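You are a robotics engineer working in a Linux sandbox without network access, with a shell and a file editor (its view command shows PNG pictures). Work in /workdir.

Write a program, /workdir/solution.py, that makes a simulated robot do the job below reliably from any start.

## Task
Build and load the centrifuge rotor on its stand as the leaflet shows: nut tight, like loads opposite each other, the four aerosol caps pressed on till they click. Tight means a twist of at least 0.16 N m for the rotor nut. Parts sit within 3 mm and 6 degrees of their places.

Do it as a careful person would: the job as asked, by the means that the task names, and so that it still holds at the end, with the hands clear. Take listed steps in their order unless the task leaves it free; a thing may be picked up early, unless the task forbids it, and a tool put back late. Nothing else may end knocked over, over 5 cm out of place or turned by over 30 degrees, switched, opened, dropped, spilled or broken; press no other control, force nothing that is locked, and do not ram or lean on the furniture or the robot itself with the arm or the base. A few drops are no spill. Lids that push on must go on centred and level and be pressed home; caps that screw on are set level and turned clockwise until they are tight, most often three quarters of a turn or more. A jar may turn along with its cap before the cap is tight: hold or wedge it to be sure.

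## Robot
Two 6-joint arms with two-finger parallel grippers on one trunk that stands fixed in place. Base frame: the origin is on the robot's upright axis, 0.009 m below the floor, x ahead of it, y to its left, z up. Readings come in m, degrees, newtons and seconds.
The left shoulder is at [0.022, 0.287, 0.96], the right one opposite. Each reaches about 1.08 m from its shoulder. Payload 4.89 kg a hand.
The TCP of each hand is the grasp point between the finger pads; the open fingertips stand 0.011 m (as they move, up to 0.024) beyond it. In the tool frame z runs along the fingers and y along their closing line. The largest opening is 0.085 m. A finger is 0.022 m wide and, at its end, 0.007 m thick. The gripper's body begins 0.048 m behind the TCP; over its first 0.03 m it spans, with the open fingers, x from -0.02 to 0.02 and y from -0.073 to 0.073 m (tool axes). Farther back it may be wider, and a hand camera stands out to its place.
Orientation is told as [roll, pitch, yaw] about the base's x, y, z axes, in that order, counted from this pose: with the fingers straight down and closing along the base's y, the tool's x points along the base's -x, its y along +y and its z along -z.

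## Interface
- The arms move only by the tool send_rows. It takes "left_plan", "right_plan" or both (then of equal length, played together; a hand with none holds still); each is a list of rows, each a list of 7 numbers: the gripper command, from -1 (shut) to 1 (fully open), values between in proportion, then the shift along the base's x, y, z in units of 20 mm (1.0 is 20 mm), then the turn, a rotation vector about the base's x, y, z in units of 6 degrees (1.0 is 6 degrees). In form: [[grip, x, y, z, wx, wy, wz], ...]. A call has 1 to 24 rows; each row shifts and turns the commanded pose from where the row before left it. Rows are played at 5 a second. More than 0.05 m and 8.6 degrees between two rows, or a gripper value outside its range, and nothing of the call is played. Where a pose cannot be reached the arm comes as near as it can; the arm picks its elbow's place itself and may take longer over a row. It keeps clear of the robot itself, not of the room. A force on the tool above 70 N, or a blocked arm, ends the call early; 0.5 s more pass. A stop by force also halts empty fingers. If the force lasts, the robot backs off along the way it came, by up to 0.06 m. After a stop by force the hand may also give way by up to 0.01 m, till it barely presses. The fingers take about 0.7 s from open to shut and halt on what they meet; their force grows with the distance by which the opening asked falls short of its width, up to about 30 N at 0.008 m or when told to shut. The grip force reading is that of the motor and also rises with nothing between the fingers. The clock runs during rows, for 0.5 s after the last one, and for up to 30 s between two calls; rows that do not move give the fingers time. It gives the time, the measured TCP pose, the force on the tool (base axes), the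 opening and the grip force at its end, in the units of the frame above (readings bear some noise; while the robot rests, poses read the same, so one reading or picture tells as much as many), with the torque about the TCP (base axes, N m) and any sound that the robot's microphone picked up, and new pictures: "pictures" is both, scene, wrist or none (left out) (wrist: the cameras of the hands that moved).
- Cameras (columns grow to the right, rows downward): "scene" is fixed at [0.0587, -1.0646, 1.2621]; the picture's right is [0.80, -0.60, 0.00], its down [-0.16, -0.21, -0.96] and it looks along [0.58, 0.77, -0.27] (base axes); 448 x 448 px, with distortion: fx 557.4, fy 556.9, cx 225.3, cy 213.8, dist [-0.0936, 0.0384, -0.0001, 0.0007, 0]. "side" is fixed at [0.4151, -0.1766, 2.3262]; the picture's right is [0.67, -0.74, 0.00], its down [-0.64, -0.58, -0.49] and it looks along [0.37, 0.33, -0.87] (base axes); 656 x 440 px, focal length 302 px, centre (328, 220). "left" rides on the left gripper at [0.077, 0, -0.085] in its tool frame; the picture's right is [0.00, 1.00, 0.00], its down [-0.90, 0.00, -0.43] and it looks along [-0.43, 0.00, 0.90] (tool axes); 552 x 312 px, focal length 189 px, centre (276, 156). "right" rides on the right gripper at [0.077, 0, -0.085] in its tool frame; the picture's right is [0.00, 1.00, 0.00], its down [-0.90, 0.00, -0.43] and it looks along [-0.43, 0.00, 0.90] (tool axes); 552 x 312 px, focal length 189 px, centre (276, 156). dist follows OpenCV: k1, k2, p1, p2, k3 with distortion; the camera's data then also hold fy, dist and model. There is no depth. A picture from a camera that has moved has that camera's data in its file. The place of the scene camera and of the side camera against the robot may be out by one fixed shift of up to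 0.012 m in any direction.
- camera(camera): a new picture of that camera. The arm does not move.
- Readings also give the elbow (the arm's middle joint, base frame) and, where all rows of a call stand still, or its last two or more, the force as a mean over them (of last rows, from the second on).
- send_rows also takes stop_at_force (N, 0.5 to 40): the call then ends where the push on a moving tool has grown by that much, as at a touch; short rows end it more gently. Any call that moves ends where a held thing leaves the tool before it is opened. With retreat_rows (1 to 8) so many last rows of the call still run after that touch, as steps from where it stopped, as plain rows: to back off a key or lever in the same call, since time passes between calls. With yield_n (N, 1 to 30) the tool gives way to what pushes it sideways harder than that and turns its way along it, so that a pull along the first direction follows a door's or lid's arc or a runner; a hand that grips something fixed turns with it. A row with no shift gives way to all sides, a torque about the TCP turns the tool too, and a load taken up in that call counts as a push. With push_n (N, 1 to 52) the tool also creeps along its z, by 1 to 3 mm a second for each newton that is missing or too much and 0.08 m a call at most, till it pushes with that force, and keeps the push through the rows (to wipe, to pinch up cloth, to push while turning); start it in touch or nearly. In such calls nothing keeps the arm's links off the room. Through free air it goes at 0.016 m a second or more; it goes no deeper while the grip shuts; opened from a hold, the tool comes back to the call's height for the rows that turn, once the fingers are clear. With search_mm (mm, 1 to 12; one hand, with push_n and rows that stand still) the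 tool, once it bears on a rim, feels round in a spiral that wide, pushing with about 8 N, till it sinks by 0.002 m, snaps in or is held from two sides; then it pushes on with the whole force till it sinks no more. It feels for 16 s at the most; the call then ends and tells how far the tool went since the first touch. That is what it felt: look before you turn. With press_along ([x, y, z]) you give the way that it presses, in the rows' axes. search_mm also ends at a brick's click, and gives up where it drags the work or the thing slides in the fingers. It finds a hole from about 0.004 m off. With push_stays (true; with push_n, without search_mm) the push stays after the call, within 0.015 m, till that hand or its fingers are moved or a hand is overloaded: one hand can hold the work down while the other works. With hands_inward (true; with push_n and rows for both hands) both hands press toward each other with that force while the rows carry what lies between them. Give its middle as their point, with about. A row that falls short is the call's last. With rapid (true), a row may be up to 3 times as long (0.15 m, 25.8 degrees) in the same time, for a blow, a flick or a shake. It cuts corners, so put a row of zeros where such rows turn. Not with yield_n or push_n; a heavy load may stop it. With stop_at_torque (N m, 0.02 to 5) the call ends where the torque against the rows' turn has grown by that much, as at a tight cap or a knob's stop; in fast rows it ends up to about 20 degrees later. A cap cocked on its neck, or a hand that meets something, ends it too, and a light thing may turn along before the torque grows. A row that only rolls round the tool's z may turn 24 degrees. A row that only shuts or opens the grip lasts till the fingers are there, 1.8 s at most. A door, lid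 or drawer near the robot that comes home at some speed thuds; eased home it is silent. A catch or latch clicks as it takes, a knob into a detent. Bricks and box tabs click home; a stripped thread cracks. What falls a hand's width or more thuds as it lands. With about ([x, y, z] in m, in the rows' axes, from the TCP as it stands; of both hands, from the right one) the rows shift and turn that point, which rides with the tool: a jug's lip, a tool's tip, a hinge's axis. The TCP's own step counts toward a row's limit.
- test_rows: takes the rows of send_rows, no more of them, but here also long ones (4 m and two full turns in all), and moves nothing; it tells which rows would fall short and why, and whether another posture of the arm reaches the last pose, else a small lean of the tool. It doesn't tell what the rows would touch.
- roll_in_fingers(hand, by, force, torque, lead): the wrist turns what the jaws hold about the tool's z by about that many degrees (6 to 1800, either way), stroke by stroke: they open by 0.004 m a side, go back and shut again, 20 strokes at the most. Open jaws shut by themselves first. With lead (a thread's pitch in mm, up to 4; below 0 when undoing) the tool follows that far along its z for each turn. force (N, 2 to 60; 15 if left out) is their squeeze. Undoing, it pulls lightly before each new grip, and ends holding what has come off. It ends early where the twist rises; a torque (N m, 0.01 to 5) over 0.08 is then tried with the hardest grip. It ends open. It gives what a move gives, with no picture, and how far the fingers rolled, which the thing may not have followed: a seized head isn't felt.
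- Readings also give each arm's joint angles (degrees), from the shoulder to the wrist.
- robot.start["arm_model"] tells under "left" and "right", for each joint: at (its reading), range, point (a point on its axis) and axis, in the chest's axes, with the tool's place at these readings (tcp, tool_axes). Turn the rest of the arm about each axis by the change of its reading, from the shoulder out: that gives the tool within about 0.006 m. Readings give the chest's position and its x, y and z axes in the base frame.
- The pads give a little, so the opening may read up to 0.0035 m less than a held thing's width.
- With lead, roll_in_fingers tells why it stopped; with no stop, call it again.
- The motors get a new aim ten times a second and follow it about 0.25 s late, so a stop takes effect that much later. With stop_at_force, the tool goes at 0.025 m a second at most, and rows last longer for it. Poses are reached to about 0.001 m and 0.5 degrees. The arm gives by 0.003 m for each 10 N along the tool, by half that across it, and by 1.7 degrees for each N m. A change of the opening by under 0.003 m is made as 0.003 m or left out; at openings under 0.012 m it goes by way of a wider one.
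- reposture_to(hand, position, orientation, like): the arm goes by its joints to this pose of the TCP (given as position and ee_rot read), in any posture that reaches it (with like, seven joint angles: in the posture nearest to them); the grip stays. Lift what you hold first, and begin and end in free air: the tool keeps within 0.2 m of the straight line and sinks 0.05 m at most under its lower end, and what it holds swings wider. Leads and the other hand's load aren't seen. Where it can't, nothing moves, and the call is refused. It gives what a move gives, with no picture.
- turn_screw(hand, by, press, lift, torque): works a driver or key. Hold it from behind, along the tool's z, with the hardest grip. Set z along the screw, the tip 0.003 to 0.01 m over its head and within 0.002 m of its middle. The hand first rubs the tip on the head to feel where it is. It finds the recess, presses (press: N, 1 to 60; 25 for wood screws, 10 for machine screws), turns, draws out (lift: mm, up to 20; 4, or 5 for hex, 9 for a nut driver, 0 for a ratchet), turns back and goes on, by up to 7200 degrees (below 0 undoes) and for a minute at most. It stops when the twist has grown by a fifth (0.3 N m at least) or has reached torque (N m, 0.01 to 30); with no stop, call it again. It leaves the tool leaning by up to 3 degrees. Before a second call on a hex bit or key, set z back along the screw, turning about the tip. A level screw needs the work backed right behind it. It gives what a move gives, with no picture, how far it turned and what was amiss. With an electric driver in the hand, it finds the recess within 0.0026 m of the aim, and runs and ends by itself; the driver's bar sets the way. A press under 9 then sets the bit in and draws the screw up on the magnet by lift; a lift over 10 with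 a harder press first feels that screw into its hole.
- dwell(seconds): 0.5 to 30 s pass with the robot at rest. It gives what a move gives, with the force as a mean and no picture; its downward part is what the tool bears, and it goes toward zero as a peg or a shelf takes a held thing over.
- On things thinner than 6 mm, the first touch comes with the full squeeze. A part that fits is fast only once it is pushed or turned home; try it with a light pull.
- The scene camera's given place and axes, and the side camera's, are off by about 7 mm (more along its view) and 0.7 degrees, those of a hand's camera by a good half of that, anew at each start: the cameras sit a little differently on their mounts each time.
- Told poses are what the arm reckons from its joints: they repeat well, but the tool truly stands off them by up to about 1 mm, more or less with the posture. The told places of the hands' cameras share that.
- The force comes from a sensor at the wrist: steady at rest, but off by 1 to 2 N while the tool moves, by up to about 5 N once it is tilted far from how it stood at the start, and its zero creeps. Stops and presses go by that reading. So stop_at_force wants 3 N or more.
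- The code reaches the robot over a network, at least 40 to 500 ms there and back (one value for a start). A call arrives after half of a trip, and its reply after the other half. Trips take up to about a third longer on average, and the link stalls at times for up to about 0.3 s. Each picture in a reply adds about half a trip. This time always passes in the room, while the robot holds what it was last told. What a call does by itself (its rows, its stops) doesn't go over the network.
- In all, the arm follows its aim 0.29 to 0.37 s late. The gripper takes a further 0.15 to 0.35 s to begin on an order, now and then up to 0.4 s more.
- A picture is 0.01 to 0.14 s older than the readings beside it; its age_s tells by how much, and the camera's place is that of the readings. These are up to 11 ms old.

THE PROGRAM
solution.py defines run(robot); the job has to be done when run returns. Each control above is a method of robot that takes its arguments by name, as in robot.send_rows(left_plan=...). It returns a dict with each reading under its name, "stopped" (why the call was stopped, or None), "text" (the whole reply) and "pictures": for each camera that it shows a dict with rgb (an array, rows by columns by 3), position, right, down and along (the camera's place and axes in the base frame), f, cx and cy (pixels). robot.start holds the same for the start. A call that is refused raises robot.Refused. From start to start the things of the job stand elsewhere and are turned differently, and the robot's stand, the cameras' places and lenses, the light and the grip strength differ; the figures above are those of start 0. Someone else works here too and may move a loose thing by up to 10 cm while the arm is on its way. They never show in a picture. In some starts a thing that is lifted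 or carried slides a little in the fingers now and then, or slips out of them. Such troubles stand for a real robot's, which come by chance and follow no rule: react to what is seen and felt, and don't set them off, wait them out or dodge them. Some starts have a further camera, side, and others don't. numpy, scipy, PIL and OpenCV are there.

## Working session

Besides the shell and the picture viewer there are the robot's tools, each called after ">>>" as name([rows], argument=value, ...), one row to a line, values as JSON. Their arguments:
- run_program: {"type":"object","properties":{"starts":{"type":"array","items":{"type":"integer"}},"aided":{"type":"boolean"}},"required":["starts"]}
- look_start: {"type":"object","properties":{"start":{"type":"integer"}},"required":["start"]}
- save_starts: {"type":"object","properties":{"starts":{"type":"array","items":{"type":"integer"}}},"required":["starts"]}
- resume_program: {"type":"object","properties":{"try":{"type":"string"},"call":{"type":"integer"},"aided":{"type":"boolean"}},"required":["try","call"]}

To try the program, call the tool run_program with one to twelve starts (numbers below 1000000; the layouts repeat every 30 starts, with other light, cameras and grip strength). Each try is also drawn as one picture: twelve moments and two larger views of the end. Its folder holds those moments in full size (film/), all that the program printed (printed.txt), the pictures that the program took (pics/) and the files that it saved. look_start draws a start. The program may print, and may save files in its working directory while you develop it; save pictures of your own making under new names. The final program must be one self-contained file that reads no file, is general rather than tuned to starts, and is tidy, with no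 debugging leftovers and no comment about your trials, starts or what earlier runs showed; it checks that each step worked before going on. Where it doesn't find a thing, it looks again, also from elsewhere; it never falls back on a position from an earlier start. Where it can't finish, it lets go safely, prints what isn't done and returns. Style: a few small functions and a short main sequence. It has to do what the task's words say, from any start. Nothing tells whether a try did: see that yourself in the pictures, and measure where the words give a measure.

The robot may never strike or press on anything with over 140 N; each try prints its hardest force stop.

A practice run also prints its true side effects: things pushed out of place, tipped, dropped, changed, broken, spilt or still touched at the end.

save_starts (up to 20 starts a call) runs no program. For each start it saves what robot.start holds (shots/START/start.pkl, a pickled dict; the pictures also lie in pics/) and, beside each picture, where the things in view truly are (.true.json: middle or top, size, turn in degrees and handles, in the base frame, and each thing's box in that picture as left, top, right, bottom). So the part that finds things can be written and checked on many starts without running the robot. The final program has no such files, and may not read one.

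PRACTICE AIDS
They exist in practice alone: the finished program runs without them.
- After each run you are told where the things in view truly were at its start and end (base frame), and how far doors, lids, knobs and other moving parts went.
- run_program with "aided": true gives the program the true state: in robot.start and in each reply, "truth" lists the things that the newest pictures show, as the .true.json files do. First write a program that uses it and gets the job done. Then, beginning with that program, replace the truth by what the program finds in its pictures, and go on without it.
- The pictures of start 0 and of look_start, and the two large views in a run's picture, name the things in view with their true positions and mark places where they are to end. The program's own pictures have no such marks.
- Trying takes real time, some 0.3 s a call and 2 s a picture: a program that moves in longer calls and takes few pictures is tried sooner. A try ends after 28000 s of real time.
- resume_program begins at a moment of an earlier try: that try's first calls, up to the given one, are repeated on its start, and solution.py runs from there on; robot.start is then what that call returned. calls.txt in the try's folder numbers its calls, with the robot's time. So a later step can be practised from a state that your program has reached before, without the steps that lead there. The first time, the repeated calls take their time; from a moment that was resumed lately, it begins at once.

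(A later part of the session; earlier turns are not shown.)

```bash
cd /workdir/dev; wc -l src/*.py; grep -n "is_borne\|def match_tumbled\|def tumbled_matches" src/*.py
```

```text
  142 src/1_geometry.py
  124 src/2_parts.py
  224 src/3_vision.py
  162 src/4_find.py
  150 src/5_arm.py
  246 src/6_plan.py
  278 src/7_bench.py
  430 src/8_handle.py
  113 src/9_job.py
 1869 total
src/4_find.py:82:def match_tumbled(views, kind, spot, things):
src/4_find.py:91:    return presence(views, parts[0], things) * is_borne(parts[0], things), parts[0]
src/4_find.py:94:def is_borne(part, things):
src/7_bench.py:140:def tumbled_matches(bench, views, kind, tries):
```

```bash
cd /workdir/dev; cat src/4_find.py; cat src/7_bench.py
```

```text
# ---------------------------------------------------------------- finding the parts

SLIDING, TUMBLING = (0.01, 0.01, 0, 0, 0, 0.2), (0.01, 0.01, 0.01, 0.2, 0.2, 0.2)
BENCH_X, BENCH_Y = np.arange(0.5, 1.18, 0.005), np.arange(-0.65, 0.7, 0.005)
HEADINGS = np.array([turn(Z, angle) for angle in range(0, 360, 15)])
FOUND, SURE = 0.42, 0.6
LOOKALIKE = {BUCKET: 0.55}  # what grey clutter, such as the leaflet's drawings, may score


def colour_share(views, kind, T, things=()):
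    """How much of the part's painted piece shows its colour."""
    points, hits = apply(T, kind.paint), []
    for view in views:
        hits.extend(view.colours[kind.colour][view.pixels(view.project(points[view.shows(points, things)]))])
    return np.count_nonzero(hits) / max(len(hits), 1)


def colour_spots(views, kind, rest, count, things=(), heights=(0,)):
    """Places over the bench, other than the things', at which the views agree on the kind's colour."""
    alike = [t for t in things if kind.colour in (t.kind.colour, "grey", "metal") or t.kind is NUT]
    paint = apply(rest, kind.paint)
    cells = grid(BENCH_X, BENCH_Y, np.add.outer(heights, [paint[:, 2].min(), paint[:, 2].max()]).ravel())
    votes, voters = np.zeros(len(cells)), np.full(len(cells), 0.3)
    for view in views:
        weight = view.shows(cells) * np.minimum(1, 0.12 / dot(cells - view.T[:3, 3], cells - view.T[:3, 3]))
        pixels = view.pixels(view.project(cells))
        free = ~view.covered(alike)[pixels]
        votes += weight * free * view.colours[kind.colour][pixels]
        voters += weight * np.where(free, 1, 0.4)
    share = (votes / voters).reshape(len(BENCH_X), len(BENCH_Y), -1, 2).prod(3)
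    size = max(1.0, np.ptp(paint[:, :2], axis=0).mean() / 0.015)
    score = np.atleast_3d(cv2.GaussianBlur(share, (0, 0), size) - 0.8 * cv2.GaussianBlur(share, (0, 0), size + 3))
    spots = []
    while len(spots) < count and score.max() > 0.03:
        i, j, k = np.unravel_index(score.argmax(), score.shape)
        spots.append(np.array([BENCH_X[i], BENCH_Y[j], paint[:, 2].mean() + heights[k]]))
        distance = np.hypot(BENCH_X[:, None] - BENCH_X[i], BENCH_Y - BENCH_Y[j])
        score *= np.interp(distance / kind.span, [1.3, 1.4, 3], [0, 0.6, 1])[..., None]
    return spots


def turned_poses(kind, rest, spot):
    """The part in each of its distinct turns about the upright, with its painted piece at the spot."""
    standing = abs(rest[2, 2]) > 0.9
    span = (360 / kind.folds if kind.folds else 1) if standing else 180 if kind is CAP else 360
    centred = shift(-apply(rest, kind.paint).mean(0) * [1, 1, 0]) @ rest
    step = 4 if kind is CROSS or kind in TUBES else 10
    return [shift(spot * [1, 1, 0]) @ turn(Z, yaw) @ centred for yaw in np.arange(0, span, step)]


def best_views(views, spot, things, count):
    probes = spot + grid([-0.02, 0.02], [-0.02, 0.02], [-0.005, 0.02])
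    worth = [view.shows(probes, things).mean() ** 2 / norm(view.T[:3, 3] - spot) for view in views]
    return [views[i] for i in np.argsort(worth)[::-1][:count] if worth[i] > 0.3 * max(worth)]


def match_at(views, kind, poses, things, span=0):
    """The part as it fits the pictures best when slid a little from one of the poses, and a score for it."""
    spot = apply(poses[0], kind.paint).mean(0)
    views = best_views(views, spot, things, 4)
    span = max(span, kind.span)
    moves = grid(*[np.arange(-span, span, 0.002)] * 2, [0])
    best, part = 0.0, Part(kind, poses[0])
    for T in poses:
        lines = outlines(views[:3], [Part(kind, T)], most=400 if kind is CROSS else 90)
        scores = sum(o.share * o.likeness(o.view.project(spot + moves) - o.view.project(spot)) for o in lines)
        scores = scores / (0.3 + sum(o.share for o in lines))
        if np.max(scores) > best:
            best, part.T = scores.max(), shift(moves[scores.argmax()]) @ T
    refine(part, outlines(views, [part], things), shift(part.middle), SLIDING, (7, 4, 3, 2, 1.5))
    return presence(views, part, things), part


def rough_matches(views, kind, poses):
    """Parts in the poses, the likeliest first, by views that needn't quite agree on their place."""
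    offsets = grid(*[np.arange(-12, 13, 1.5)] * 2)
    views = best_views(views, apply(poses[0], kind.paint).mean(0), (), 4)
    return sorted((Part(kind, T) for T in poses), key=lambda part: -sum(
        o.share * o.likeness(offsets).max() for o in outlines(views, [part], most=400 if kind is CROSS else 90)))


def match_tumbled(views, kind, spot, things):
    """As match_at, for a part that may lean on or lie on top of other things."""
    poses = [nudge([*spot, *spin]) @ shift(-kind.paint.mean(0)) for spin in Rotation.random(2000, 0).as_rotvec()]
    poses = [T for T in poses if kind is not CROSS or T[2, 2] > 0.3]
    views, parts = best_views(views, spot, things, 4), rough_matches(views, kind, poses)
    for count, reaches in ((40, (14, 6, 5, 4)), (15, (5, 4, 3)), (5, (3, 2, 1.5))):
        for part in parts[:count]:
            refine(part, outlines(views, [part], things), shift(part.middle), TUMBLING, reaches)
        parts = sorted(parts[:count], key=lambda part: -presence(views, part, things))
    return presence(views, parts[0], things) * is_borne(parts[0], things), parts[0]


def is_borne(part, things):
    """Whether the part isn't sunk in the bench, and touches something under or around its middle."""
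    touches = [a.edges[b.distance(a.edges) < 0.006] for thing in things for a, b in ((part, thing), (thing, part))]
    feet = np.concatenate([part.edges[part.edges[:, 2] < 0.006], *touches]) - part.middle
    return part.edges[:, 2].min() > -0.003 and (feet @ HEADINGS[:, :3, 0].T).max(0, initial=-1).min() > -0.012


def presence(views, part, things):
    """How surely (0 to 1) the views show the part at its place."""
    others = [t for t in things if t is not part]
    return support(outlines(views, [part], others)) * min(1, 1.4 * colour_share(views, part.kind, part.T, others))


def still_there(views, part, things):
    """As presence, for a part that was found before: clear edges alone will do, and hidden it counts as there."""
    lines = outlines(views, [part], things)
    return max(presence(views, part, things), support(lines) - 0.2) if lines else 1


def credibility(views, part):
    """From 0 to 1: how well the views see a place; clutter looks like anything from afar or from one side."""
    weights = sorted(o.weight for o in outlines(views, [part]))
    return min(1, 0.5 + sum(weights[-4:-1]) / 30)


def mouth_evidence(view, part, things):
    """From -1 to 1: how clearly the view shows a cap or an adapter open at the end where it should be.

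    A cap's open end shows one blue wall less than its closed one. An adapter's shows dark bores.
    """
    sight = view.T[:3, 3] - part.middle
    slant, others = unit(sight) @ part.T[:3, 2], [t for t in things if t is not part]
    face = grid(np.linspace(-0.011, 0.011, 7), np.linspace(-0.018, 0.018, 11), [0])
    near, far = (apply(part.T, face + part.kind.height * Z * top) for top in (slant > 0, slant < 0))
    if part.kind is CAP:
        blueness, free = view.tint[..., 2] - view.tint[..., 0], ~view.covered(others)
        ends = [view.pixels(view.project(end[view.shows(end)])) for end in (near, far)]
        near, far = (np.log(np.maximum(blueness[end][free[end]], 0.03)) for end in ends)
        if not 0.42 < abs(slant) < 0.88 or min(len(near), len(far)) < 30:
            return 0
        top_near = (np.median(near) - np.median(far) + 0.33) / 0.6
    else:
        if abs(slant) < 0.42 or view.shows(near, others).mean() < 0.9:
            return 0
        light = view.tint[..., 0][view.pixels(view.project(near))].reshape(7, 11)
        top_near = ((light[0] + light[6]) / 2 - light[3]).max() / 0.15 - 1
    return np.clip(top_near, -1, 1) * np.sign(slant) * min(1, 0.15 / dot(sight, sight))


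def flip(part):
    part.T = part.T @ shift(part.kind.height * Z) @ turn(Y, 180)


def calibrate(arms, views, parts, reaches):
    """Fits the cameras' mounts and the bench's height, along with the parts that show them."""
    mounts, origins, poses = [a.mount for a in arms], [a.origin for a in arms], [p.T for p in parts]

    def place(x):
        for arm, mount, origin, change in zip(arms, mounts, origins, x[1:19].reshape(2, 9)):
            arm.mount, arm.origin = mount @ nudge(change), origin + change[6:] + x[0] * Z
        for part, T, (dx, dy, yaw) in zip(parts, poses, x[19:].reshape(-1, 3)):
            part.T = T @ nudge([dx, dy, 0, 0, 0, yaw])

    lines = [o for o in outlines(views, parts, parts, most=250) if o.share > 0.5 and o.weight > 3]
    spread = [0.01] + 2 * (3 * [0.005] + 3 * [0.01] + 3 * [2e-4]) + len(parts) * [0.01, 0.01, 0.1]
    fit(lines, place, spread, reaches)
    return support(lines)


# ---------------------------------------------------------------- keeping track of the bench

# x, y (mirrored for the right hand), distance, elevation and azimuth of the looks over the bench
SURVEY = [(0.72, 0.35, 0.36, 88, 0), (0.80, 0.25, 0.32, 62, 70), (0.95, 0.38, 0.36, 60, 0),
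          (0.92, 0.22, 0.36, 55, -50), (0.80, 0.18, 0.32, 80, -110), (0.95, 0.08, 0.36, 58, -20),
          (0.72, 0.05, 0.34, 88, -15)]
SECOND_SURVEY = [(0.70, 0.50, 0.32, 85, 10), (0.86, 0.50, 0.32, 72, 10), (1.06, 0.52, 0.36, 52, 5),
                 (1.05, 0.28, 0.36, 52, -10), (1.0, 0.04, 0.36, 52, -22), (0.82, 0.1, 0.33, 75, -15),
                 (0.68, 0.22, 0.32, 85, -10)]


class Bench:
    """The arms and all that is known about the things on the bench."""

    def __init__(self, robot):
        self.arms = [Arm(robot, "left"), Arm(robot, "right")]
        self.things, self.stand, self.area = [], None, None
        self.upset, self.last_seen = [], {}

    def others(self, *parts):
        return [t for t in self.things if t not in parts]

    def forget(self, part):
        self.things, self.last_seen[part.kind] = self.others(part), part.middle
        self.upset.append(part.middle)

    @contextmanager
    def doubting(self, part):
        """Has the part looked for anew if what is tried on it doesn't work."""
        try:
            yield
        except Trouble:
            self.forget(part)
            raise

    def missing(self):
        return Counter(STOCK) - Counter(t.kind for t in self.things)

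    def margin(self, point):
        """How far inside the area where the parts were laid out a point lies."""
        return cv2.pointPolygonTest(self.area, point[:2], True)

    def has_room_for(self, part):
        """Whether a part could be there: near where the parts were laid out, and not inside another."""
        inner = apply(part.T, part.kind.paint)
        near = self.area is None or self.margin(part.middle) > -0.12
        return near and all(t.kind is RACK or np.mean(t.distance(inner) < 0) < 0.2 for t in self.things)

    def loose(self, kind=None):
        return [t for t in self.things if t.holder is None and t.kind.depth and kind in (None, t.kind)]

    def carried_by(self, holder):
        return [p for t in self.things if t.holder is holder for p in (t, *self.carried_by(t))]

    def load_of(self, arm):
        """The opening that the hand needs room for, the things to keep clear of and the part in the hand."""
        held = next(iter(self.carried_by(arm)), None)
        return max(arm.opening, arm.wanted), self.others(held), held


def travel(bench, arm, goal, first=()):
    """Takes the hand, by way of the first poses, over everything to the goal; the other hand makes room."""
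    for other in bench.arms:
        if other is not arm:
            park(bench, other)
    fly(bench, arm, goal, first)


def fly(bench, arm, goal, first=()):
    way = route(arm, first[-1] if first else arm.T, goal, *bench.load_of(arm))
    if not arm.follow([*first, *way]):
        raise Trouble(f"the {arm.name} arm was stopped on its way: {arm.stopped}")


def park(bench, arm):
    home = shift(np.array([0.48, 0.52, 0.33]) * arm.mirror) @ DOWN
    if norm(gap(arm.T, home)[0]) > 0.01:
        fly(bench, arm, home)


def peek(bench, arm, poses, first=()):
    """A picture from one of the poses, or from as little above them as is clear."""
    tries = np.array([lifted(arm, T, T[2, 3] + rise) for rise in np.arange(0, 0.16, 0.01) for T in poses])
    travel(bench, arm, tries[(clearance(arm, tries, *bench.load_of(arm)) > 0.008).argmax()], first)
    return arm.look()


def look_around(bench, arm, looks):
    arm.wanted = WIDE
    return [peek(bench, arm, [camera_pose([x, y, 0.02] * arm.mirror, distance, elevation, azimuth * arm.mirror[1])])
            for x, y, distance, elevation, azimuth in looks]


def look_at(bench, point, distance, elevation, aside=0):
    """A picture of the point by the nearer hand, from as close to the given direction as it can get."""
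    arm = min(bench.arms, key=lambda a: norm(point - a.shoulder) + 0.2 * norm(point - a.T[:3, 3]))
    dx, dy, _ = point - arm.shoulder
    changes = sorted(product((0, 0.03, 0.06, 0.1, 0.15, 0.25), (0, 10, -10, -20, -30), (0, 20, -20, 40, -40)),
                     key=lambda c: c[0] / 0.003 + abs(c[1]) + abs(c[2]) / 2)
    poses = np.array([camera_pose(point, distance + d, elevation + e, np.degrees(np.arctan2(dy, dx)) + aside + a, 95)
                      for d, e, a in changes])
    clear = clearance(arm, poses, WIDE, bench.things) > 0.015
    if not clear.any():
        raise Trouble("no hand can get a look at a place")
    arm.wanted = WIDE
    travel(bench, arm, poses[clear.argmax()])
    return arm.look()


def reconsider(bench, views, part):
    """Changes the part's pose if the views show it more clearly lying another way."""
    kind, things = part.kind, bench.others(part)
    rivals = [match_at(views, kind, turned_poses(kind, rest, part.middle), things) for rest in kind.rests]
    score, rival = max(rivals, key=FIRST)
    note("rivals", kind.name, float(presence(views, part, things)), *[float(s) for s, _ in rivals])  #DEV
    if score > max(presence(views, part, things) + 0.04, FOUND):
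        part.T, part.mouth_seen = rival.T, 0


def worth_trying(bench, kind, spot):
    known = [t for t in bench.things if t.kind is kind]
    return spot is not None and kind in bench.missing() and all(t.distance(spot) > 0.005 for t in known)


def resting_matches(bench, views, kind, rests, tries):
    """Spot by spot, the scored fits of a part that lies on the bench in one of the given ways."""
    for spots in zip_longest(*(colour_spots(views, kind, rest, tries, bench.things) for rest in rests)):
        yield [match_at(views, kind, turned_poses(kind, rest, spot), bench.things)
               for rest, spot in zip(rests, spots) if worth_trying(bench, kind, spot)]


def nearby_matches(bench, views, kind):
    """The same tile by tile around where the part was lost, as its colour may not stand out there."""
    for offset in sorted(grid(*[np.arange(-2, 3) * 0.06] * 2, [0]), key=norm)[:21] if kind in bench.last_seen else ():
        spot = bench.last_seen[kind] + offset
        yield [match_at(views, kind, turned_poses(kind, rest, spot), bench.things, 0.034)
               for rest in kind.rests if kind in bench.missing()]


def tumbled_matches(bench, views, kind, tries):
    """The same for a part that may have fallen onto other things, beginning near where it was lost."""
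    def likeliest_spots(heights):
        spots = colour_spots(views, kind, kind.rests[:2][-1], tries, bench.things, heights)
        remoteness = [norm((spot - bench.last_seen.get(kind, spot))[:2]) + 0.02 * i for i, spot in enumerate(spots)]
        return [spots[i] for i in np.argsort(remoteness)[:3]]

    layers = np.arange(0, 0.11, 0.012).reshape(2, -1) if kind in bench.missing() and kind is not STAND else ()
    for spot in chain(*zip_longest(*map(likeliest_spots, layers))):
        if worth_trying(bench, kind, spot):
            score, part = match_tumbled(views, kind, spot, bench.things)
            again = [apply(part.T, kind.paint.mean(0))] if 0.25 < score < SURE else []
            note("tumbled", kind.name, spot, float(score), part.middle)  #DEV
            yield [(score, part), *(match_tumbled(views, kind, middle, bench.things) for middle in again)]


def find(bench, views, kind, tries, anyhow):
    """Adds the missing parts of this kind that the views show."""
    def accept(least):
        for score, part in sorted(matches, key=FIRST, reverse=True):
            if score > max(least, LOOKALIKE.get(kind, 0)) and kind in bench.missing() and bench.has_room_for(part):
                if not anyhow or score * credibility(views, part) > least:
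                    bench.things.append(part)
                    found.append(part)
                    if anyhow: note("found", kind.name, float(score), float(credibility(views, part)), part.middle, part.T[2, :3])  #DEV

    found, matches = [], []
    rests = kind.rests[:2 + anyhow if kind is CAP else 1 + 3 * anyhow]
    further = (nearby_matches(bench, views, kind), tumbled_matches(bench, views, kind, tries)) if anyhow else ()
    for more in chain(resting_matches(bench, views, kind, rests, tries), *further):
        matches += more
        accept(SURE)
    accept(FOUND + 0.06 * anyhow)
    for part in found if anyhow else ():
        reconsider(bench, views, part)


def take_stock(bench, views, anyhow=False):
    """Adds the missing parts that the views show, lying as they are laid out or anyhow."""
    for tries in (12,) if anyhow else (8, 20):
        for kind in bench.missing():
            find(bench, views, kind, tries, anyhow)
    weigh_mouths(bench, views)


def weigh_mouths(bench, views):
    """Adds up what the views show of the open ends of caps and adapters. Gives those that are still in doubt."""
    doubtful = [part for part in bench.loose() if part.kind in (CAP, *ADAPTERS) and part.mouth_seen < 0.7]
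    for part in doubtful:
        evidence = part.mouth_seen + sum(mouth_evidence(view, part, bench.things) for view in views)
        part.mouth_seen = abs(evidence)
        if views and part.mouth_seen < 1.5: note("mouth", part.kind.name, part.middle, float(evidence))  #DEV
        if evidence < 0:
            flip(part)
    return [part for part in doubtful if part.mouth_seen < 0.7]


def find_mouths(bench):
    """Looks along each cap and adapter till it is plain which end is open."""
    for part in weigh_mouths(bench, []):
        for aside in sorted(range(-70, 71, 35), key=lambda a: -abs(turn(Z, a)[:, 0] @ part.T[:, 2])):
            if part in weigh_mouths(bench, []):
                weigh_mouths(bench, [look_at(bench, part.middle, 0.2, 50, aside)])


def first_stock(bench, views):
    """Calibrates the cameras on the plainest parts, finds the parts and calibrates again on them."""
    plain = (STAND, CROSS, *ADAPTERS)
    marks = [rough_matches(views, kind, turned_poses(kind, kind.upright, spot))[0] for kind in plain
             for spot in colour_spots(views, kind, kind.upright, STOCK[kind])]
    for reaches in ((14, 14), (8, 4, 3), (3, 2)):
        calibrate(bench.arms, views, marks, reaches)
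    for view in views:
        del view.unblocked
    bench.things = []
    take_stock(bench, views)
    quality = calibrate(bench.arms, views, [t for t in bench.things if t.kind in plain], (3, 2, 1.5))
    note("calibrated", quality, *[x for a in bench.arms for x in (a.mount[:3, 3], a.origin)], [k.name for k in bench.missing()])  #DEV
    return quality > SURE


def seek(bench):
    """Looks all over the bench for the missing parts."""
    for looks, arm in product((SECOND_SURVEY, SURVEY), bench.arms):
        if bench.missing():
            take_stock(bench, look_around(bench, arm, looks), anyhow=True)
    find_mouths(bench)


def rack_under(tubes):
    feet = np.array([tube.T[:3, 3] for tube in tubes]) * [1, 1, 0]
    dx, dy, _ = np.linalg.svd(feet - feet.mean(0))[2][0]
    return Part(RACK, shift(feet.mean(0)) @ turn(Z, np.degrees(np.arctan2(dy, dx))))


def survey(bench):
    """Finds the stand and the parts."""
    for looks in (SURVEY, SECOND_SURVEY):
        if first_stock(bench, [view for arm in bench.arms for view in look_around(bench, arm, looks)]):
            break
    seek(bench)
    if STAND in bench.missing() or sum(bench.missing().values()) > 2:
        raise Trouble("not found: " + ", ".join(kind.name for kind in bench.missing()))
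    bench.stand = next(t for t in bench.things if t.kind is STAND)
    bench.area = cv2.convexHull(np.array([t.middle[:2] for t in bench.things], np.float32))
    bench.things.append(rack_under([t for t in bench.things if t.kind in TUBES and t.T[2, 2] > 0.9]))
    find_drive(bench)


def find_drive(bench):
    """Reads from close by how the square drive on the stand is turned."""
    stand = bench.stand
    views = [look_at(bench, stand.middle, 0.14, 45, aside) for aside in (30, -30)]
    refine(stand, outlines(views, [stand], bench.things, most=1500), stand.T, (0.002, 0.002, 0, 0, 0, 0))
    drives = [Part(DRIVE, stand.T @ turn(Z, yaw)) for yaw in range(0, 90, 3)]
    for drive in drives:
        refine(drive, outlines(views, [drive]), drive.T, (3e-4, 3e-4, 3e-4, 0, 0, 0.1), (2, 1.5, 1.5))
    votes = sum(np.exp(support(outlines(views, [drive])) / 0.06) * complex(*drive.T[:2, 0]) ** 4 for drive in drives)
    stand.T = shift(stand.T[:3, 3]) @ turn(Z, np.angle(votes, deg=True) / 4)
    snap("drive", views, [stand], stand.T[:3, 3], np.degrees(np.arctan2(stand.T[1, 0], stand.T[0, 0])) % 90)  #DEV


def check_bench(bench, views):
    """Follows up or forgets the loose parts that the views should show well but don't. True if none is gone."""
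    before = bench.loose()
    for part in before:
        plain = [o.view for o in outlines(views, [part], bench.things) if o.share > 0.7 and o.weight > 9]
        there = still_there(plain, part, bench.things)
        if there < FOUND:
            poses = [spun(part.T, part.shape.centre, angle) for angle in range(-30, 31, 5)]
            score, seen = match_at(plain, part.kind, poses, bench.others(part))
            snap("doubt", plain[:1], [part, seen], part.kind.name, there, score, part.middle, seen.middle)  #DEV
            if score > max(there + 0.2, 0.5):
                part.T = seen.T
            elif there < 0.25 and (score < 0.3 or norm(seen.middle - part.middle) > 0.005):
                bench.forget(part)
    return bench.loose() == before
```

```bash
cd /workdir/dev; cat src/8_handle.py
```

```text
# ---------------------------------------------------------------- handling the parts

TOUCH, SEATED, ON_DRIVE = 4, 0.0025, 0.011


def reach_down(bench, arm, tool):
    """Brings the open fingers down to the tool pose, feeling for anything in their way."""
    travel(bench, arm, raised(tool, 0.035))
    if not arm.follow([tool], stop_at_force=TOUCH) and norm(gap(arm.T, tool)[0]) > 0.003:
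        raise Trouble("the fingers met something on their way down")


def pick(bench, move):
    """Takes hold of the part, after a close look at where it is now."""
    def tool(skew=move.skew):
        return spun(part.T @ grasp.T, PADS, skew)

    arm, part, grasp, wider = move.arm, move.part, move.grasp, WIDER_PER_DEGREE * abs(move.skew)
    part.T, arm.wanted = move.start, min(grasp.width + FINGER_PLAY + wider, WIDE)
    with arm.trying(tool()):
        view = peek(bench, arm, [raised(tool(), 0.05) @ shift(-0.02 * X)])
        seen = check_place(bench, part, view)
        snap("pick", [view], [part], part.kind.name, *gap(move.start, part.T), seen)  #DEV
        if not check_bench(bench, [view]) or clearance(arm, tool()[None], arm.wanted, bench.others(part))[0] < -0.001:
            raise Trouble("a part is no longer where it was")
    with arm.trying(tool()), bench.doubting(part):
        reach_down(bench, arm, tool())
        view = arm.look()
        still = check_place(bench, part, view)
        snap("close", [view], [part], *gap(move.start, part.T), still)  #DEV
        if still < min(0.4 * seen, 0.2):
            raise Trouble("the part is no longer between the fingers")
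        arm.grip(grasp.width, wider)
    followed = np.interp(arm.opening - grasp.width, [0.001, wider + 0.001], [move.skew, 0])
    part.T = part.picked_at = tool(followed) @ inv(grasp.T)
    part.pass_to(arm)
    part.local[1, 3] -= (part.local @ grasp.T)[1, 3]


def check_place(bench, part, view):
    """Fits where a part stands on the bench, and tells how surely it is there."""
    spread = (0.002, 0.002, 0.0001, 0, 0, 0.05 if part.kind.folds or part.T[2, 2] < 0.9 else 0)
    refine(part, outlines([view], [part], bench.things), shift(part.middle), spread)
    return still_there([view], part, bench.things)


def check_hold(part, views):
    """Fits how the part sits in the fingers, where it may have slid or swung a little."""
    arm, before, fits = part.holder, part.T, []
    views = [view.carried_along() for view in views]
    pads = arm.T @ shift((fingertip(arm.opening) - 0.011) * Z)
    slides = MM * grid(np.arange(-20, 21), [0], np.arange(-8, 30)) @ pads[:3, :3].T
    guesses, per_degree = [(before, 0.0004, 0)], 0.0045 if part.kind.folds else 0.012
    for swing in range(-45, 46, 3):
        part.T = pads @ turn(Y, swing) @ inv(pads) @ before
        scores = sum(o.likeness(slides) for o in outlines(views, [part], most=120)) * (1 - 8 * norm(slides, axis=1))
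        slide = slides[scores.argmax()]
        guesses.append((shift(slide) @ part.T, 0.002, 0.08 + per_degree * abs(swing) + 5 * norm(slide)))
    for part.T, slack, doubt in guesses:
        refine(part, outlines(views, [part]), pads, (slack + 0.0005, 0.002, slack, 0.01, 0.03, 0.01), (4, 2, 1.5))
        fits.append((support(outlines(views, [part])) - doubt, part.T))
    note("hold", *[x for s, T in (fits[0], max(fits[1:], key=FIRST)) for x in (s, inv(pads)[:3, :3] @ (apply(T @ inv(before), pads[:3, 3]) - pads[:3, 3]), (inv(pads)[:3, :3] @ gap(before, T)[1]).round(1).tolist())], "SLID" * (max(fits, key=FIRST) is not fits[0]))  #DEV
    part.T = max(fits, key=FIRST)[1]


def check_swing(bench, bucket, views):
    """Fits how far a bucket with its load has swung on its pins."""
    def lines():
        return [o for view in views for o in outlines([view], group, view.as_then(bench.things), most=800)]

    def likeness(swing):
        bucket.T = before @ PIVOT @ turn(Y, swing) @ inv(PIVOT)
        return sum(o.share * o.likeness(np.zeros((1, 2)))[0] for o in seen) * (1 - abs(swing) / 100)

    group, before = [bucket, *bench.carried_by(bucket)], bucket.T
    seen = lines()
    likeness(max(range(-15, 16), key=likeness) if seen else 0)
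    refine(bucket, lines(), bucket.T @ PIVOT, (0.001, 0.0015, 0.0003, 0.003, 0.03, 0.015))
    snap("swing", views, group, gap(before @ PIVOT, bucket.T @ PIVOT)[0], (bucket.T[:3, :3].T @ gap(before, bucket.T)[1]).round(1).tolist(), "now", swing_of(bucket), support(lines()))  #DEV


def swing_of(bucket):
    return -np.degrees(np.arcsin(bucket.T[2, 0]))


def check_target(bench, seat, views):
    """Fits the stand, the cross or the swinging bucket that the seat belongs to."""
    base = seat.holder.holder if seat.kind in TUBES else seat.holder
    if base.kind is BUCKET:
        return check_swing(bench, base, views)
    group = [base, *bench.carried_by(base)]
    before = base.T  #DEV
    lines = [o for view in views for o in outlines([view], group, view.as_then(bench.things), most=800)]
    yaw = 0.05 * any(part.kind is CROSS for part in group)
    refine(bench.stand, lines, bench.stand.T, (0.002, 0.002, 0, 0, 0, yaw), (5, 4, 3, 2, 1.5))
    snap("target", views, group, base.kind.name, gap(before, base.T)[0], (base.T[:3, :3].T @ gap(before, base.T)[1]).round(1).tolist(), support(lines))  #DEV


def tool_for(part, pose):
    """The tool pose that puts the held part there."""
    return pose @ inv(part.local)


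def lower(part, goal, entry=0):
    """Lowers a held part, slowest where it enters and where it ends. Gives the height left to its goal."""
    tool, now = tool_for(part, goal), part.T[2, 3] - goal[2, 3]
    heights = np.r_[now, np.arange(entry + 0.004, max(entry - 0.007, 0.011), -0.002), np.linspace(0.011, -0.001, 8)]
    part.holder.follow([raised(tool, h) for h in heights if h <= now], stop_at_force=TOUCH)
    note("lowered", gap(goal, part.T)[0], gap(goal, part.T)[1].round(1).tolist())  #DEV
    return part.T[2, 3] - goal[2, 3]


def back_off(bench, arm):
    """Opens the fingers, goes up and gives a picture of what they held."""
    arm.let_go()
    return peek(bench, arm, [raised(arm.T, 0.045) @ shift(-0.01 * X)], [raised(arm.T, 0.015), raised(arm.T, 0.04)])


def lift_off(bench, part):
    """Poses that take a part just picked up out of any rack, or else up and in from the bench's edge."""
    def worth(way):
        return min(bench.margin(part.middle + way), 0.13) - 0.3 * norm(way)

    arm = part.holder
    if part.kind in TUBES:
        return [raised(arm.T, height) for height in (0.008, 0.025, 0.05)]
    up, ways = raised(arm.T, 0.02), HEADINGS[:, None, :3, 0] * np.arange(0, 0.17, 0.01)[:, None]
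    rooms = np.array([clearance(arm, np.array([shift(way) @ up for way in ray]), *bench.load_of(arm)) for ray in ways])
    clear = np.minimum.accumulate(rooms, 1) >= min(rooms[0, 0] - 1e-4, 0.008)
    return [raised(arm.T, 0.005), up, shift(max(ways[clear], key=worth)) @ up]


def set_down(bench, move):
    """Puts the held part on the bench, to take it anew from there."""
    arm, part = move.arm, move.part
    view = peek(bench, arm, [raised(tool_for(part, move.goal), 0.03)], lift_off(bench, part))
    check_hold(part, [view])
    snap("down", [view], [part])  #DEV
    with arm.trying(tool_for(part, move.goal)):
        if lower(part, move.goal) > 0.011:
            raise Trouble("something is in the way on the bench")
    part.holder, part.local = None, move.goal
    view = back_off(bench, arm)
    check_place(bench, part, view)
    check_bench(bench, [view])
    if part not in bench.things:
        raise Trouble(f"the {part.kind.name} didn't stay where it was put")


def put_aside(bench, part, planned=()):
    """Puts a held part, or if it can a loose one, on a free spot of the bench, away from the planned things too."""
    places = resting_places(bench, part.kind, [*bench.things, *planned]) + [part.picked_at] * bool(part.holder)
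    for step in (set_down,) if part.holder else (pick, set_down):
        move = places and plan_move(bench, part, places, skews=SKEWS)
        if not move or np.isinf(move.cost):
            break
        note("plan", "aside " + move.part.kind.name, move.cost, move.arm.name, (round(move.grasp[1] * 1000), move.grasp[2], int(move.skew)), move.start[:3, 3], move.goal[:3, 3], False)  #DEV
        step(bench, move)
    if part.holder:
        raise Trouble(f"there is no place to put the {part.kind.name} aside")


def plan_drag(bench, part):
    """The hand, its pose with the shut fingertips on top of the part, and the shift that best gets it into the open."""
    def openness(way):
        moved = Part(part.kind, shift(way) @ part.T)
        room = np.min([t.distance(moved.edges) for t in things], 0)
        return room.min() > 0 and can_pick(bench, moved, things, STRAIGHT), room.mean() - 0.2 * way[0]

    things, top = bench.others(part), np.r_[part.middle[:2], part.edges[:, 2].max()]
    tools = np.array([shift(top) @ T @ turn(Y, tilt) @ DOWN @ shift([edge, 0, -fingertip(0)]) for T in HEADINGS
                      for tilt in range(-60, 61, 10) for edge in (-0.007, 0.007) if tilt * edge >= -0.07])
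    for way in sorted(0.03 * HEADINGS[:, :3, 0], key=openness)[:-6:-1]:
        rooms = np.min([[clearance(arm, shift(move) @ tools, 0, things) for arm in bench.arms]
                        for move in (0 * way, way, 0.04 * Z)], 0)
        a, t = np.unravel_index((np.minimum(rooms, 0.004) - 0.003 * tools[:, 2, 2]).argmax(), rooms.shape)
        note("drag", way, rooms[a, t], tools[t][:3, 2], tools[t][:3, 0])  #DEV
        if rooms[a, t] > 0:
            return bench.arms[a], tools[t], way
    raise Trouble(f"no finger can get at the {part.kind.name}")


def drag_out(bench, part):
    """Draws a part that no hand can grasp a little into the open."""
    arm, tool, way = plan_drag(bench, part)
    arm.wanted = 0
    travel(bench, arm, raised(tool, 0.02))
    zero = arm.force[2]
    arm.follow([raised(tool, -0.008)], pace=0.002, stop_at_force=TOUCH)
    arm.follow([shift(way) @ arm.T], pace=0.002, **bearing(zero + 4))
    arm.follow([raised(arm.T, 0.03)])


def make_room(bench, parts):
    """Puts loose neighbours aside till the hand can get at one of the parts, and gives that one, if any."""
    for crowd, part in product((0, 6), parts):
        blockers = sorted(set(bench.loose()) - {part}, key=lambda t: norm(t.middle - part.middle))[:crowd]
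        if can_pick(bench, part, bench.others(*blockers)):
            for thing in blockers[::-1]:
                if can_pick(bench, part, [thing, *bench.others(*blockers)]):
                    blockers.remove(thing)
            lane = lane_to(bench, part, bench.others(part, *blockers))
            for thing in sorted(blockers, key=lambda t: t.middle[0]):
                put_aside(bench, thing, lane)
            return part
    return None


def clear_move(bench, parts, seat):
    """The best move for one of the parts, after getting it into the open if need be."""
    if not any(can_pick(bench, part, bench.things, STRAIGHT) for part in parts):
        part = make_room(bench, parts)
        if part and not can_pick(bench, part, bench.things, STRAIGHT):
            put_aside(bench, part)
    move = best_move(bench, parts, seat)
    if np.isinf(move.cost):
        with bench.doubting(parts[0]):
            drag_out(bench, parts[0])
            raise Trouble(f"no grasp gets a {seat.kind.name} to its place")
    return move


def ease_in(part, goal, zero):
    """Feels for the way in with a light push, twisting the cross to and fro on its drive. True if it went in."""
    def height():
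        return part.T[2, 3] - goal[2, 3]

    arm, cross = part.holder, part.kind is CROSS
    if not cross or height() > 0.02:
        arm.push(zero + 6, search_mm=4)
    for twist in (2.5, -5, 7.5, -10, 12.5, -15):
        if cross and ON_DRIVE < height() < 0.02:
            arm.follow([tool_for(part, part.T @ turn(Z, twist * min(t, 1))) for t in np.linspace(0.1, 1.4, 10)],
                       **bearing(zero + 6))
            note("twisted", twist, height())  #DEV
    if cross and height() < ON_DRIVE:
        arm.push(zero + 10, rows=10)
    note("eased", gap(goal, part.T)[0], gap(goal, part.T)[1].round(1).tolist())  #DEV
    return height() < (ON_DRIVE if cross else max(SEATED, part.kind.short))


def line_up(bench, part, seat, pose, first):
    """Holds the part in a pose over its seat, and fits both by that picture and one from the side."""
    arm, tool = part.holder, tool_for(part, pose)
    asides = [tool @ shift(side * Y) @ turn(Y, 25 * max(-tool[2, 0], 0)) for side in (0.055, -0.055)]
    views = [peek(bench, arm, asides, first), peek(bench, arm, [tool])]
    check_hold(part, views)
    snap("held", views[-1:], [part])  #DEV
    check_target(bench, seat, views)


def bring(bench, move, seat):
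    """Carries the held part over its seat and lowers it in."""
    arm, part, kind = move.arm, move.part, seat.kind
    offset, first, heights = inv(seat.T) @ move.goal, lift_off(bench, part), []
    entry = kind.entry - offset[2, 3]
    for miss in np.outer((0, 0.0007, -0.0007), X + Y):
        line_up(bench, part, seat, raised(seat.T @ offset, entry + 0.02), first)
        goal, zero, arm.heard = seat.T @ shift(miss) @ offset, arm.force[2], ""
        swing = norm(gap(part.T @ move.grasp.T, arm.T)[1])
        room = clearance(arm, tool_for(part, goal)[None], arm.opening, bench.others(part))[0]
        note("room", room * 1000, swing)  #DEV
        if room < -0.004 or heights and swing > 8:
            raise Trouble(f"the {kind.name} has slid too far in the fingers")
        heights.append(lower(part, goal, entry))
        blocked = heights[-1] > (0.02 if kind is CAP else entry + 0.003)
        if heights[-1] < max(SEATED, kind.short) or not blocked and ease_in(part, goal, zero):
            seat.fast = kind is CAP and press(arm, zero, arm.squeeze)
            return
        if kind is CAP and len(heights) > 1 and min(heights) > 0.045:
            flip(part)
            raise Trouble("the cap's closed end is down")
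        first = [raised(tool_for(part, goal), max(entry, heights[-1]) + 0.015)]
    raise Trouble(f"the {kind.name} doesn't go in")


def seen_seated(bench, seat, views, least):
    """Whether the views, or else further ones, show a part in the seat; if so, it is known to be there from now on."""
    bench.things = [*bench.others(seat), seat]
    for view in chain(views, (look_at(bench, seat.middle, 0.2, 60, aside) for aside in (30, -30))):
        if views:
            check_target(bench, seat, [view])
        snap("seated", [view], [seat], seat.kind.name, presence([view], seat, bench.things))  #DEV
        if presence([view], seat, bench.things) > least:
            return True
    bench.things.remove(seat)
    return False


def take(bench, seat):
    """Gets a part of the seat's kind into a hand, by way of the bench if it needs another grasp. Gives the move."""
    parts = bench.loose(seat.kind)
    if not parts:
        raise Trouble(f"no {seat.kind.name} is to be seen")
    for _ in range(5):
        move = clear_move(bench, parts, seat)
        pick(bench, move)
        if move.final:
            return move
        set_down(bench, move)
        parts = [move.part]
    raise Trouble(f"the {seat.kind.name} can't be turned the right way")


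def place(bench, seat):
    """Gets a part into the seat, unless a lost one has dropped into it."""
    if seat.kind in bench.missing() and seen_seated(bench, seat, [], SURE):
        return
    move = take(bench, seat)
    bring(bench, move, seat)
    bench.things = [*bench.others(move.part), seat]
    if not seen_seated(bench, seat, [back_off(bench, move.arm)], 0.3):
        raise Trouble(f"the {seat.kind.name} didn't stay in its seat")


# ---------------------------------------------------------------- the caps

def press(arm, zero, most):
    """Presses harder and harder, up to a force, and eases off again. True if there was a click."""
    for force in np.linspace(12, most, int(most / 5)):
        if "snap" not in arm.heard:
            arm.push(zero + force, rows=4)
    arm.push(zero + 2, rows=4)
    return "snap" in arm.heard


def hold_on(bench, cap):
    """The hand, tool pose and width of the best grasp on a cap in the rotor, if there is one."""
    every = list(top_grasps(CAP, (0, 90), 0.018))
    costs, turns = hold_costs(bench.arms, CAP, every, [cap.T], bench.others(cap), hover=0.05)
    _, a, g = best = np.unravel_index(costs.argmin(), costs.shape)
    if np.isfinite(costs[best]):
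        return bench.arms[a], cap.T @ symmetries(CAP)[turns[best]] @ every[g].T, every[g].width
    return None


def press_on_top(bench, cap):
    """Presses a cap home with the fingertips, which can push harder than the grip holds."""
    if not hold_on(bench, cap):
        raise Trouble("no hand can get at a cap")
    arm, tool, _ = hold_on(bench, cap)
    arm.wanted, arm.heard = 0.016, ""
    tips = apply(tool, np.array([0.011 * np.clip(-10 * tool[2, 0], -1, 1), 0, fingertip(arm.wanted)]))
    tool = shift(apply(cap.T, CAP.height * Z) - tips) @ tool
    travel(bench, arm, raised(tool, 0.02))
    zero = arm.force[2]
    if arm.follow([raised(tool, -0.006)], pace=0.002, stop_at_force=TOUCH):
        raise Trouble("the fingers don't feel the cap")
    cap.fast = press(arm, zero, 52)
    arm.follow([raised(tool, 0.025)])
    if not cap.fast:
        raise Trouble("the cap doesn't click")


def level_buckets(bench):
    """Looks over the finished rotor and sets straight any bucket that hangs askew; it rolls back a little."""
    caps = [t for t in bench.carried_by(bench.stand) if t.kind is CAP]
    for limit in (2, 2.4, 2.8, 5):
        views = [look_at(bench, bench.stand.middle + 0.05 * Z, 0.22, 60, aside) for aside in (35, -35)]
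        for cap in caps:
            check_swing(bench, cap.holder, views)
        askew = [cap for cap in caps if abs(swing_of(cap.holder)) > limit]
        if not askew:
            return
        for cap in filter(lambda cap: hold_on(bench, cap), askew):
            (arm, tool, width), pivot, swing = hold_on(bench, cap), cap.holder.T @ PIVOT, swing_of(cap.holder)
            straighten = pivot @ turn(Y, -swing - 1.2 * np.sign(swing)) @ inv(pivot)
            arm.wanted = width + FINGER_PLAY
            reach_down(bench, arm, tool)
            arm.grip(width)
            arm.follow([straighten @ tool], pace=0.002)
            cap.holder.T = straighten @ cap.holder.T
            back_off(bench, arm)
    raise Trouble("a bucket doesn't stay level")


# ---------------------------------------------------------------- the nut

PITCH, SNUG, TIGHT, STEP = 0.00125, 0.12, 0.25, 8


def nut_stroke(bench, nut):
    """The hand and its poses about the nut, clockwise, that make the longest clear stroke."""
    strokes, lowest = [], bench.stand.T @ shift((NUT_SEAT + 0.002) * Z)
    for arm, grasp in product(bench.arms, [g for g in top_grasps(NUT, [0], NUT.depth) if abs(g.tilt) <= 50]):
        poses = np.array([lowest @ turn(Z, -angle) @ grasp.T for angle in range(0, 720, STEP)])
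        clear = clearance(arm, poses, grasp.width + FINGER_PLAY, bench.others(nut)) > 0.002
        clear &= arm.reaches(raised(poses, 0.05))
        clear[1:] &= abs(np.diff(arm.joints(poses), axis=0)).max(1) < 2 * STEP
        run = max(np.split(poses, np.flatnonzero(~clear)), key=len)[1:]
        strokes.append((len(run) - abs(grasp.tilt) / 4, arm, run))
    note("stroke", *[x for s, a, r in [max(strokes, key=FIRST)] for x in (s, a.name, len(r) * STEP)])  #DEV
    return max(strokes, key=FIRST)[1:]


def twist(arm, nut, start, angles, torque):
    """Grips the nut, turns it through the angles or up to the torque, lets go and turns back. True if it resisted."""
    height, axis = nut.local[2, 3] - NUT_SEAT, nut.T
    heights = np.maximum(height - PITCH * angles / 360, 0)
    poses = [axis @ turn(Z, -angle) @ inv(axis) @ start for angle in angles]
    arm.grip(NUT.widths[0])
    before = arm.moment[2]  #DEV
    arm.follow([raised(T, h) for T, h in zip(poses[1:], heights[1:])], stop_at_torque=torque)
    resisted = "torque" in (arm.stopped or "")
    done = np.argmin([norm(gap(T, arm.T)[1]) for T in poses])
    note("twist", resisted, angles[done], heights[done], before - arm.moment[2], arm.force)  #DEV
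    nut.local[2, 3] = NUT_SEAT + heights[done]
    arm.let_go()
    arm.follow([raised(T, heights[done]) for T in poses[done::-1]])
    return resisted


def tighten(bench, nut):
    """Runs the nut down its stud stroke by stroke, till it is snug and then twice stands a slow, firm twist."""
    arm, poses = nut_stroke(bench, nut)
    arm.wanted = NUT.widths[0] + FINGER_PLAY
    reach_down(bench, arm, raised(poses[0], nut.local[2, 3] - NUT_SEAT))
    stroke, slow = STEP * np.arange(len(poses)), np.arange(0, min(STEP * len(poses), 72), 1.5)
    for _ in range(3600 // stroke[-1] + 1):
        if all(twist(arm, nut, poses[0], *how) for how in ((stroke, SNUG), (slow, TIGHT), (slow, TIGHT))):
            break
    else:
        raise Trouble("the nut doesn't get tight")
    view, home = back_off(bench, arm), Part(NUT, bench.stand.T @ shift(NUT_SEAT * Z))
    snap("tight", [view], [home], presence([view], home, bench.others(nut)), presence([view], nut, bench.things))  #DEV
    if presence([view], home, bench.others(nut)) < presence([view], nut, bench.things) - 0.2:
        raise Trouble("the nut jams above the cross")
    nut.T, nut.fast = home.T, True
```

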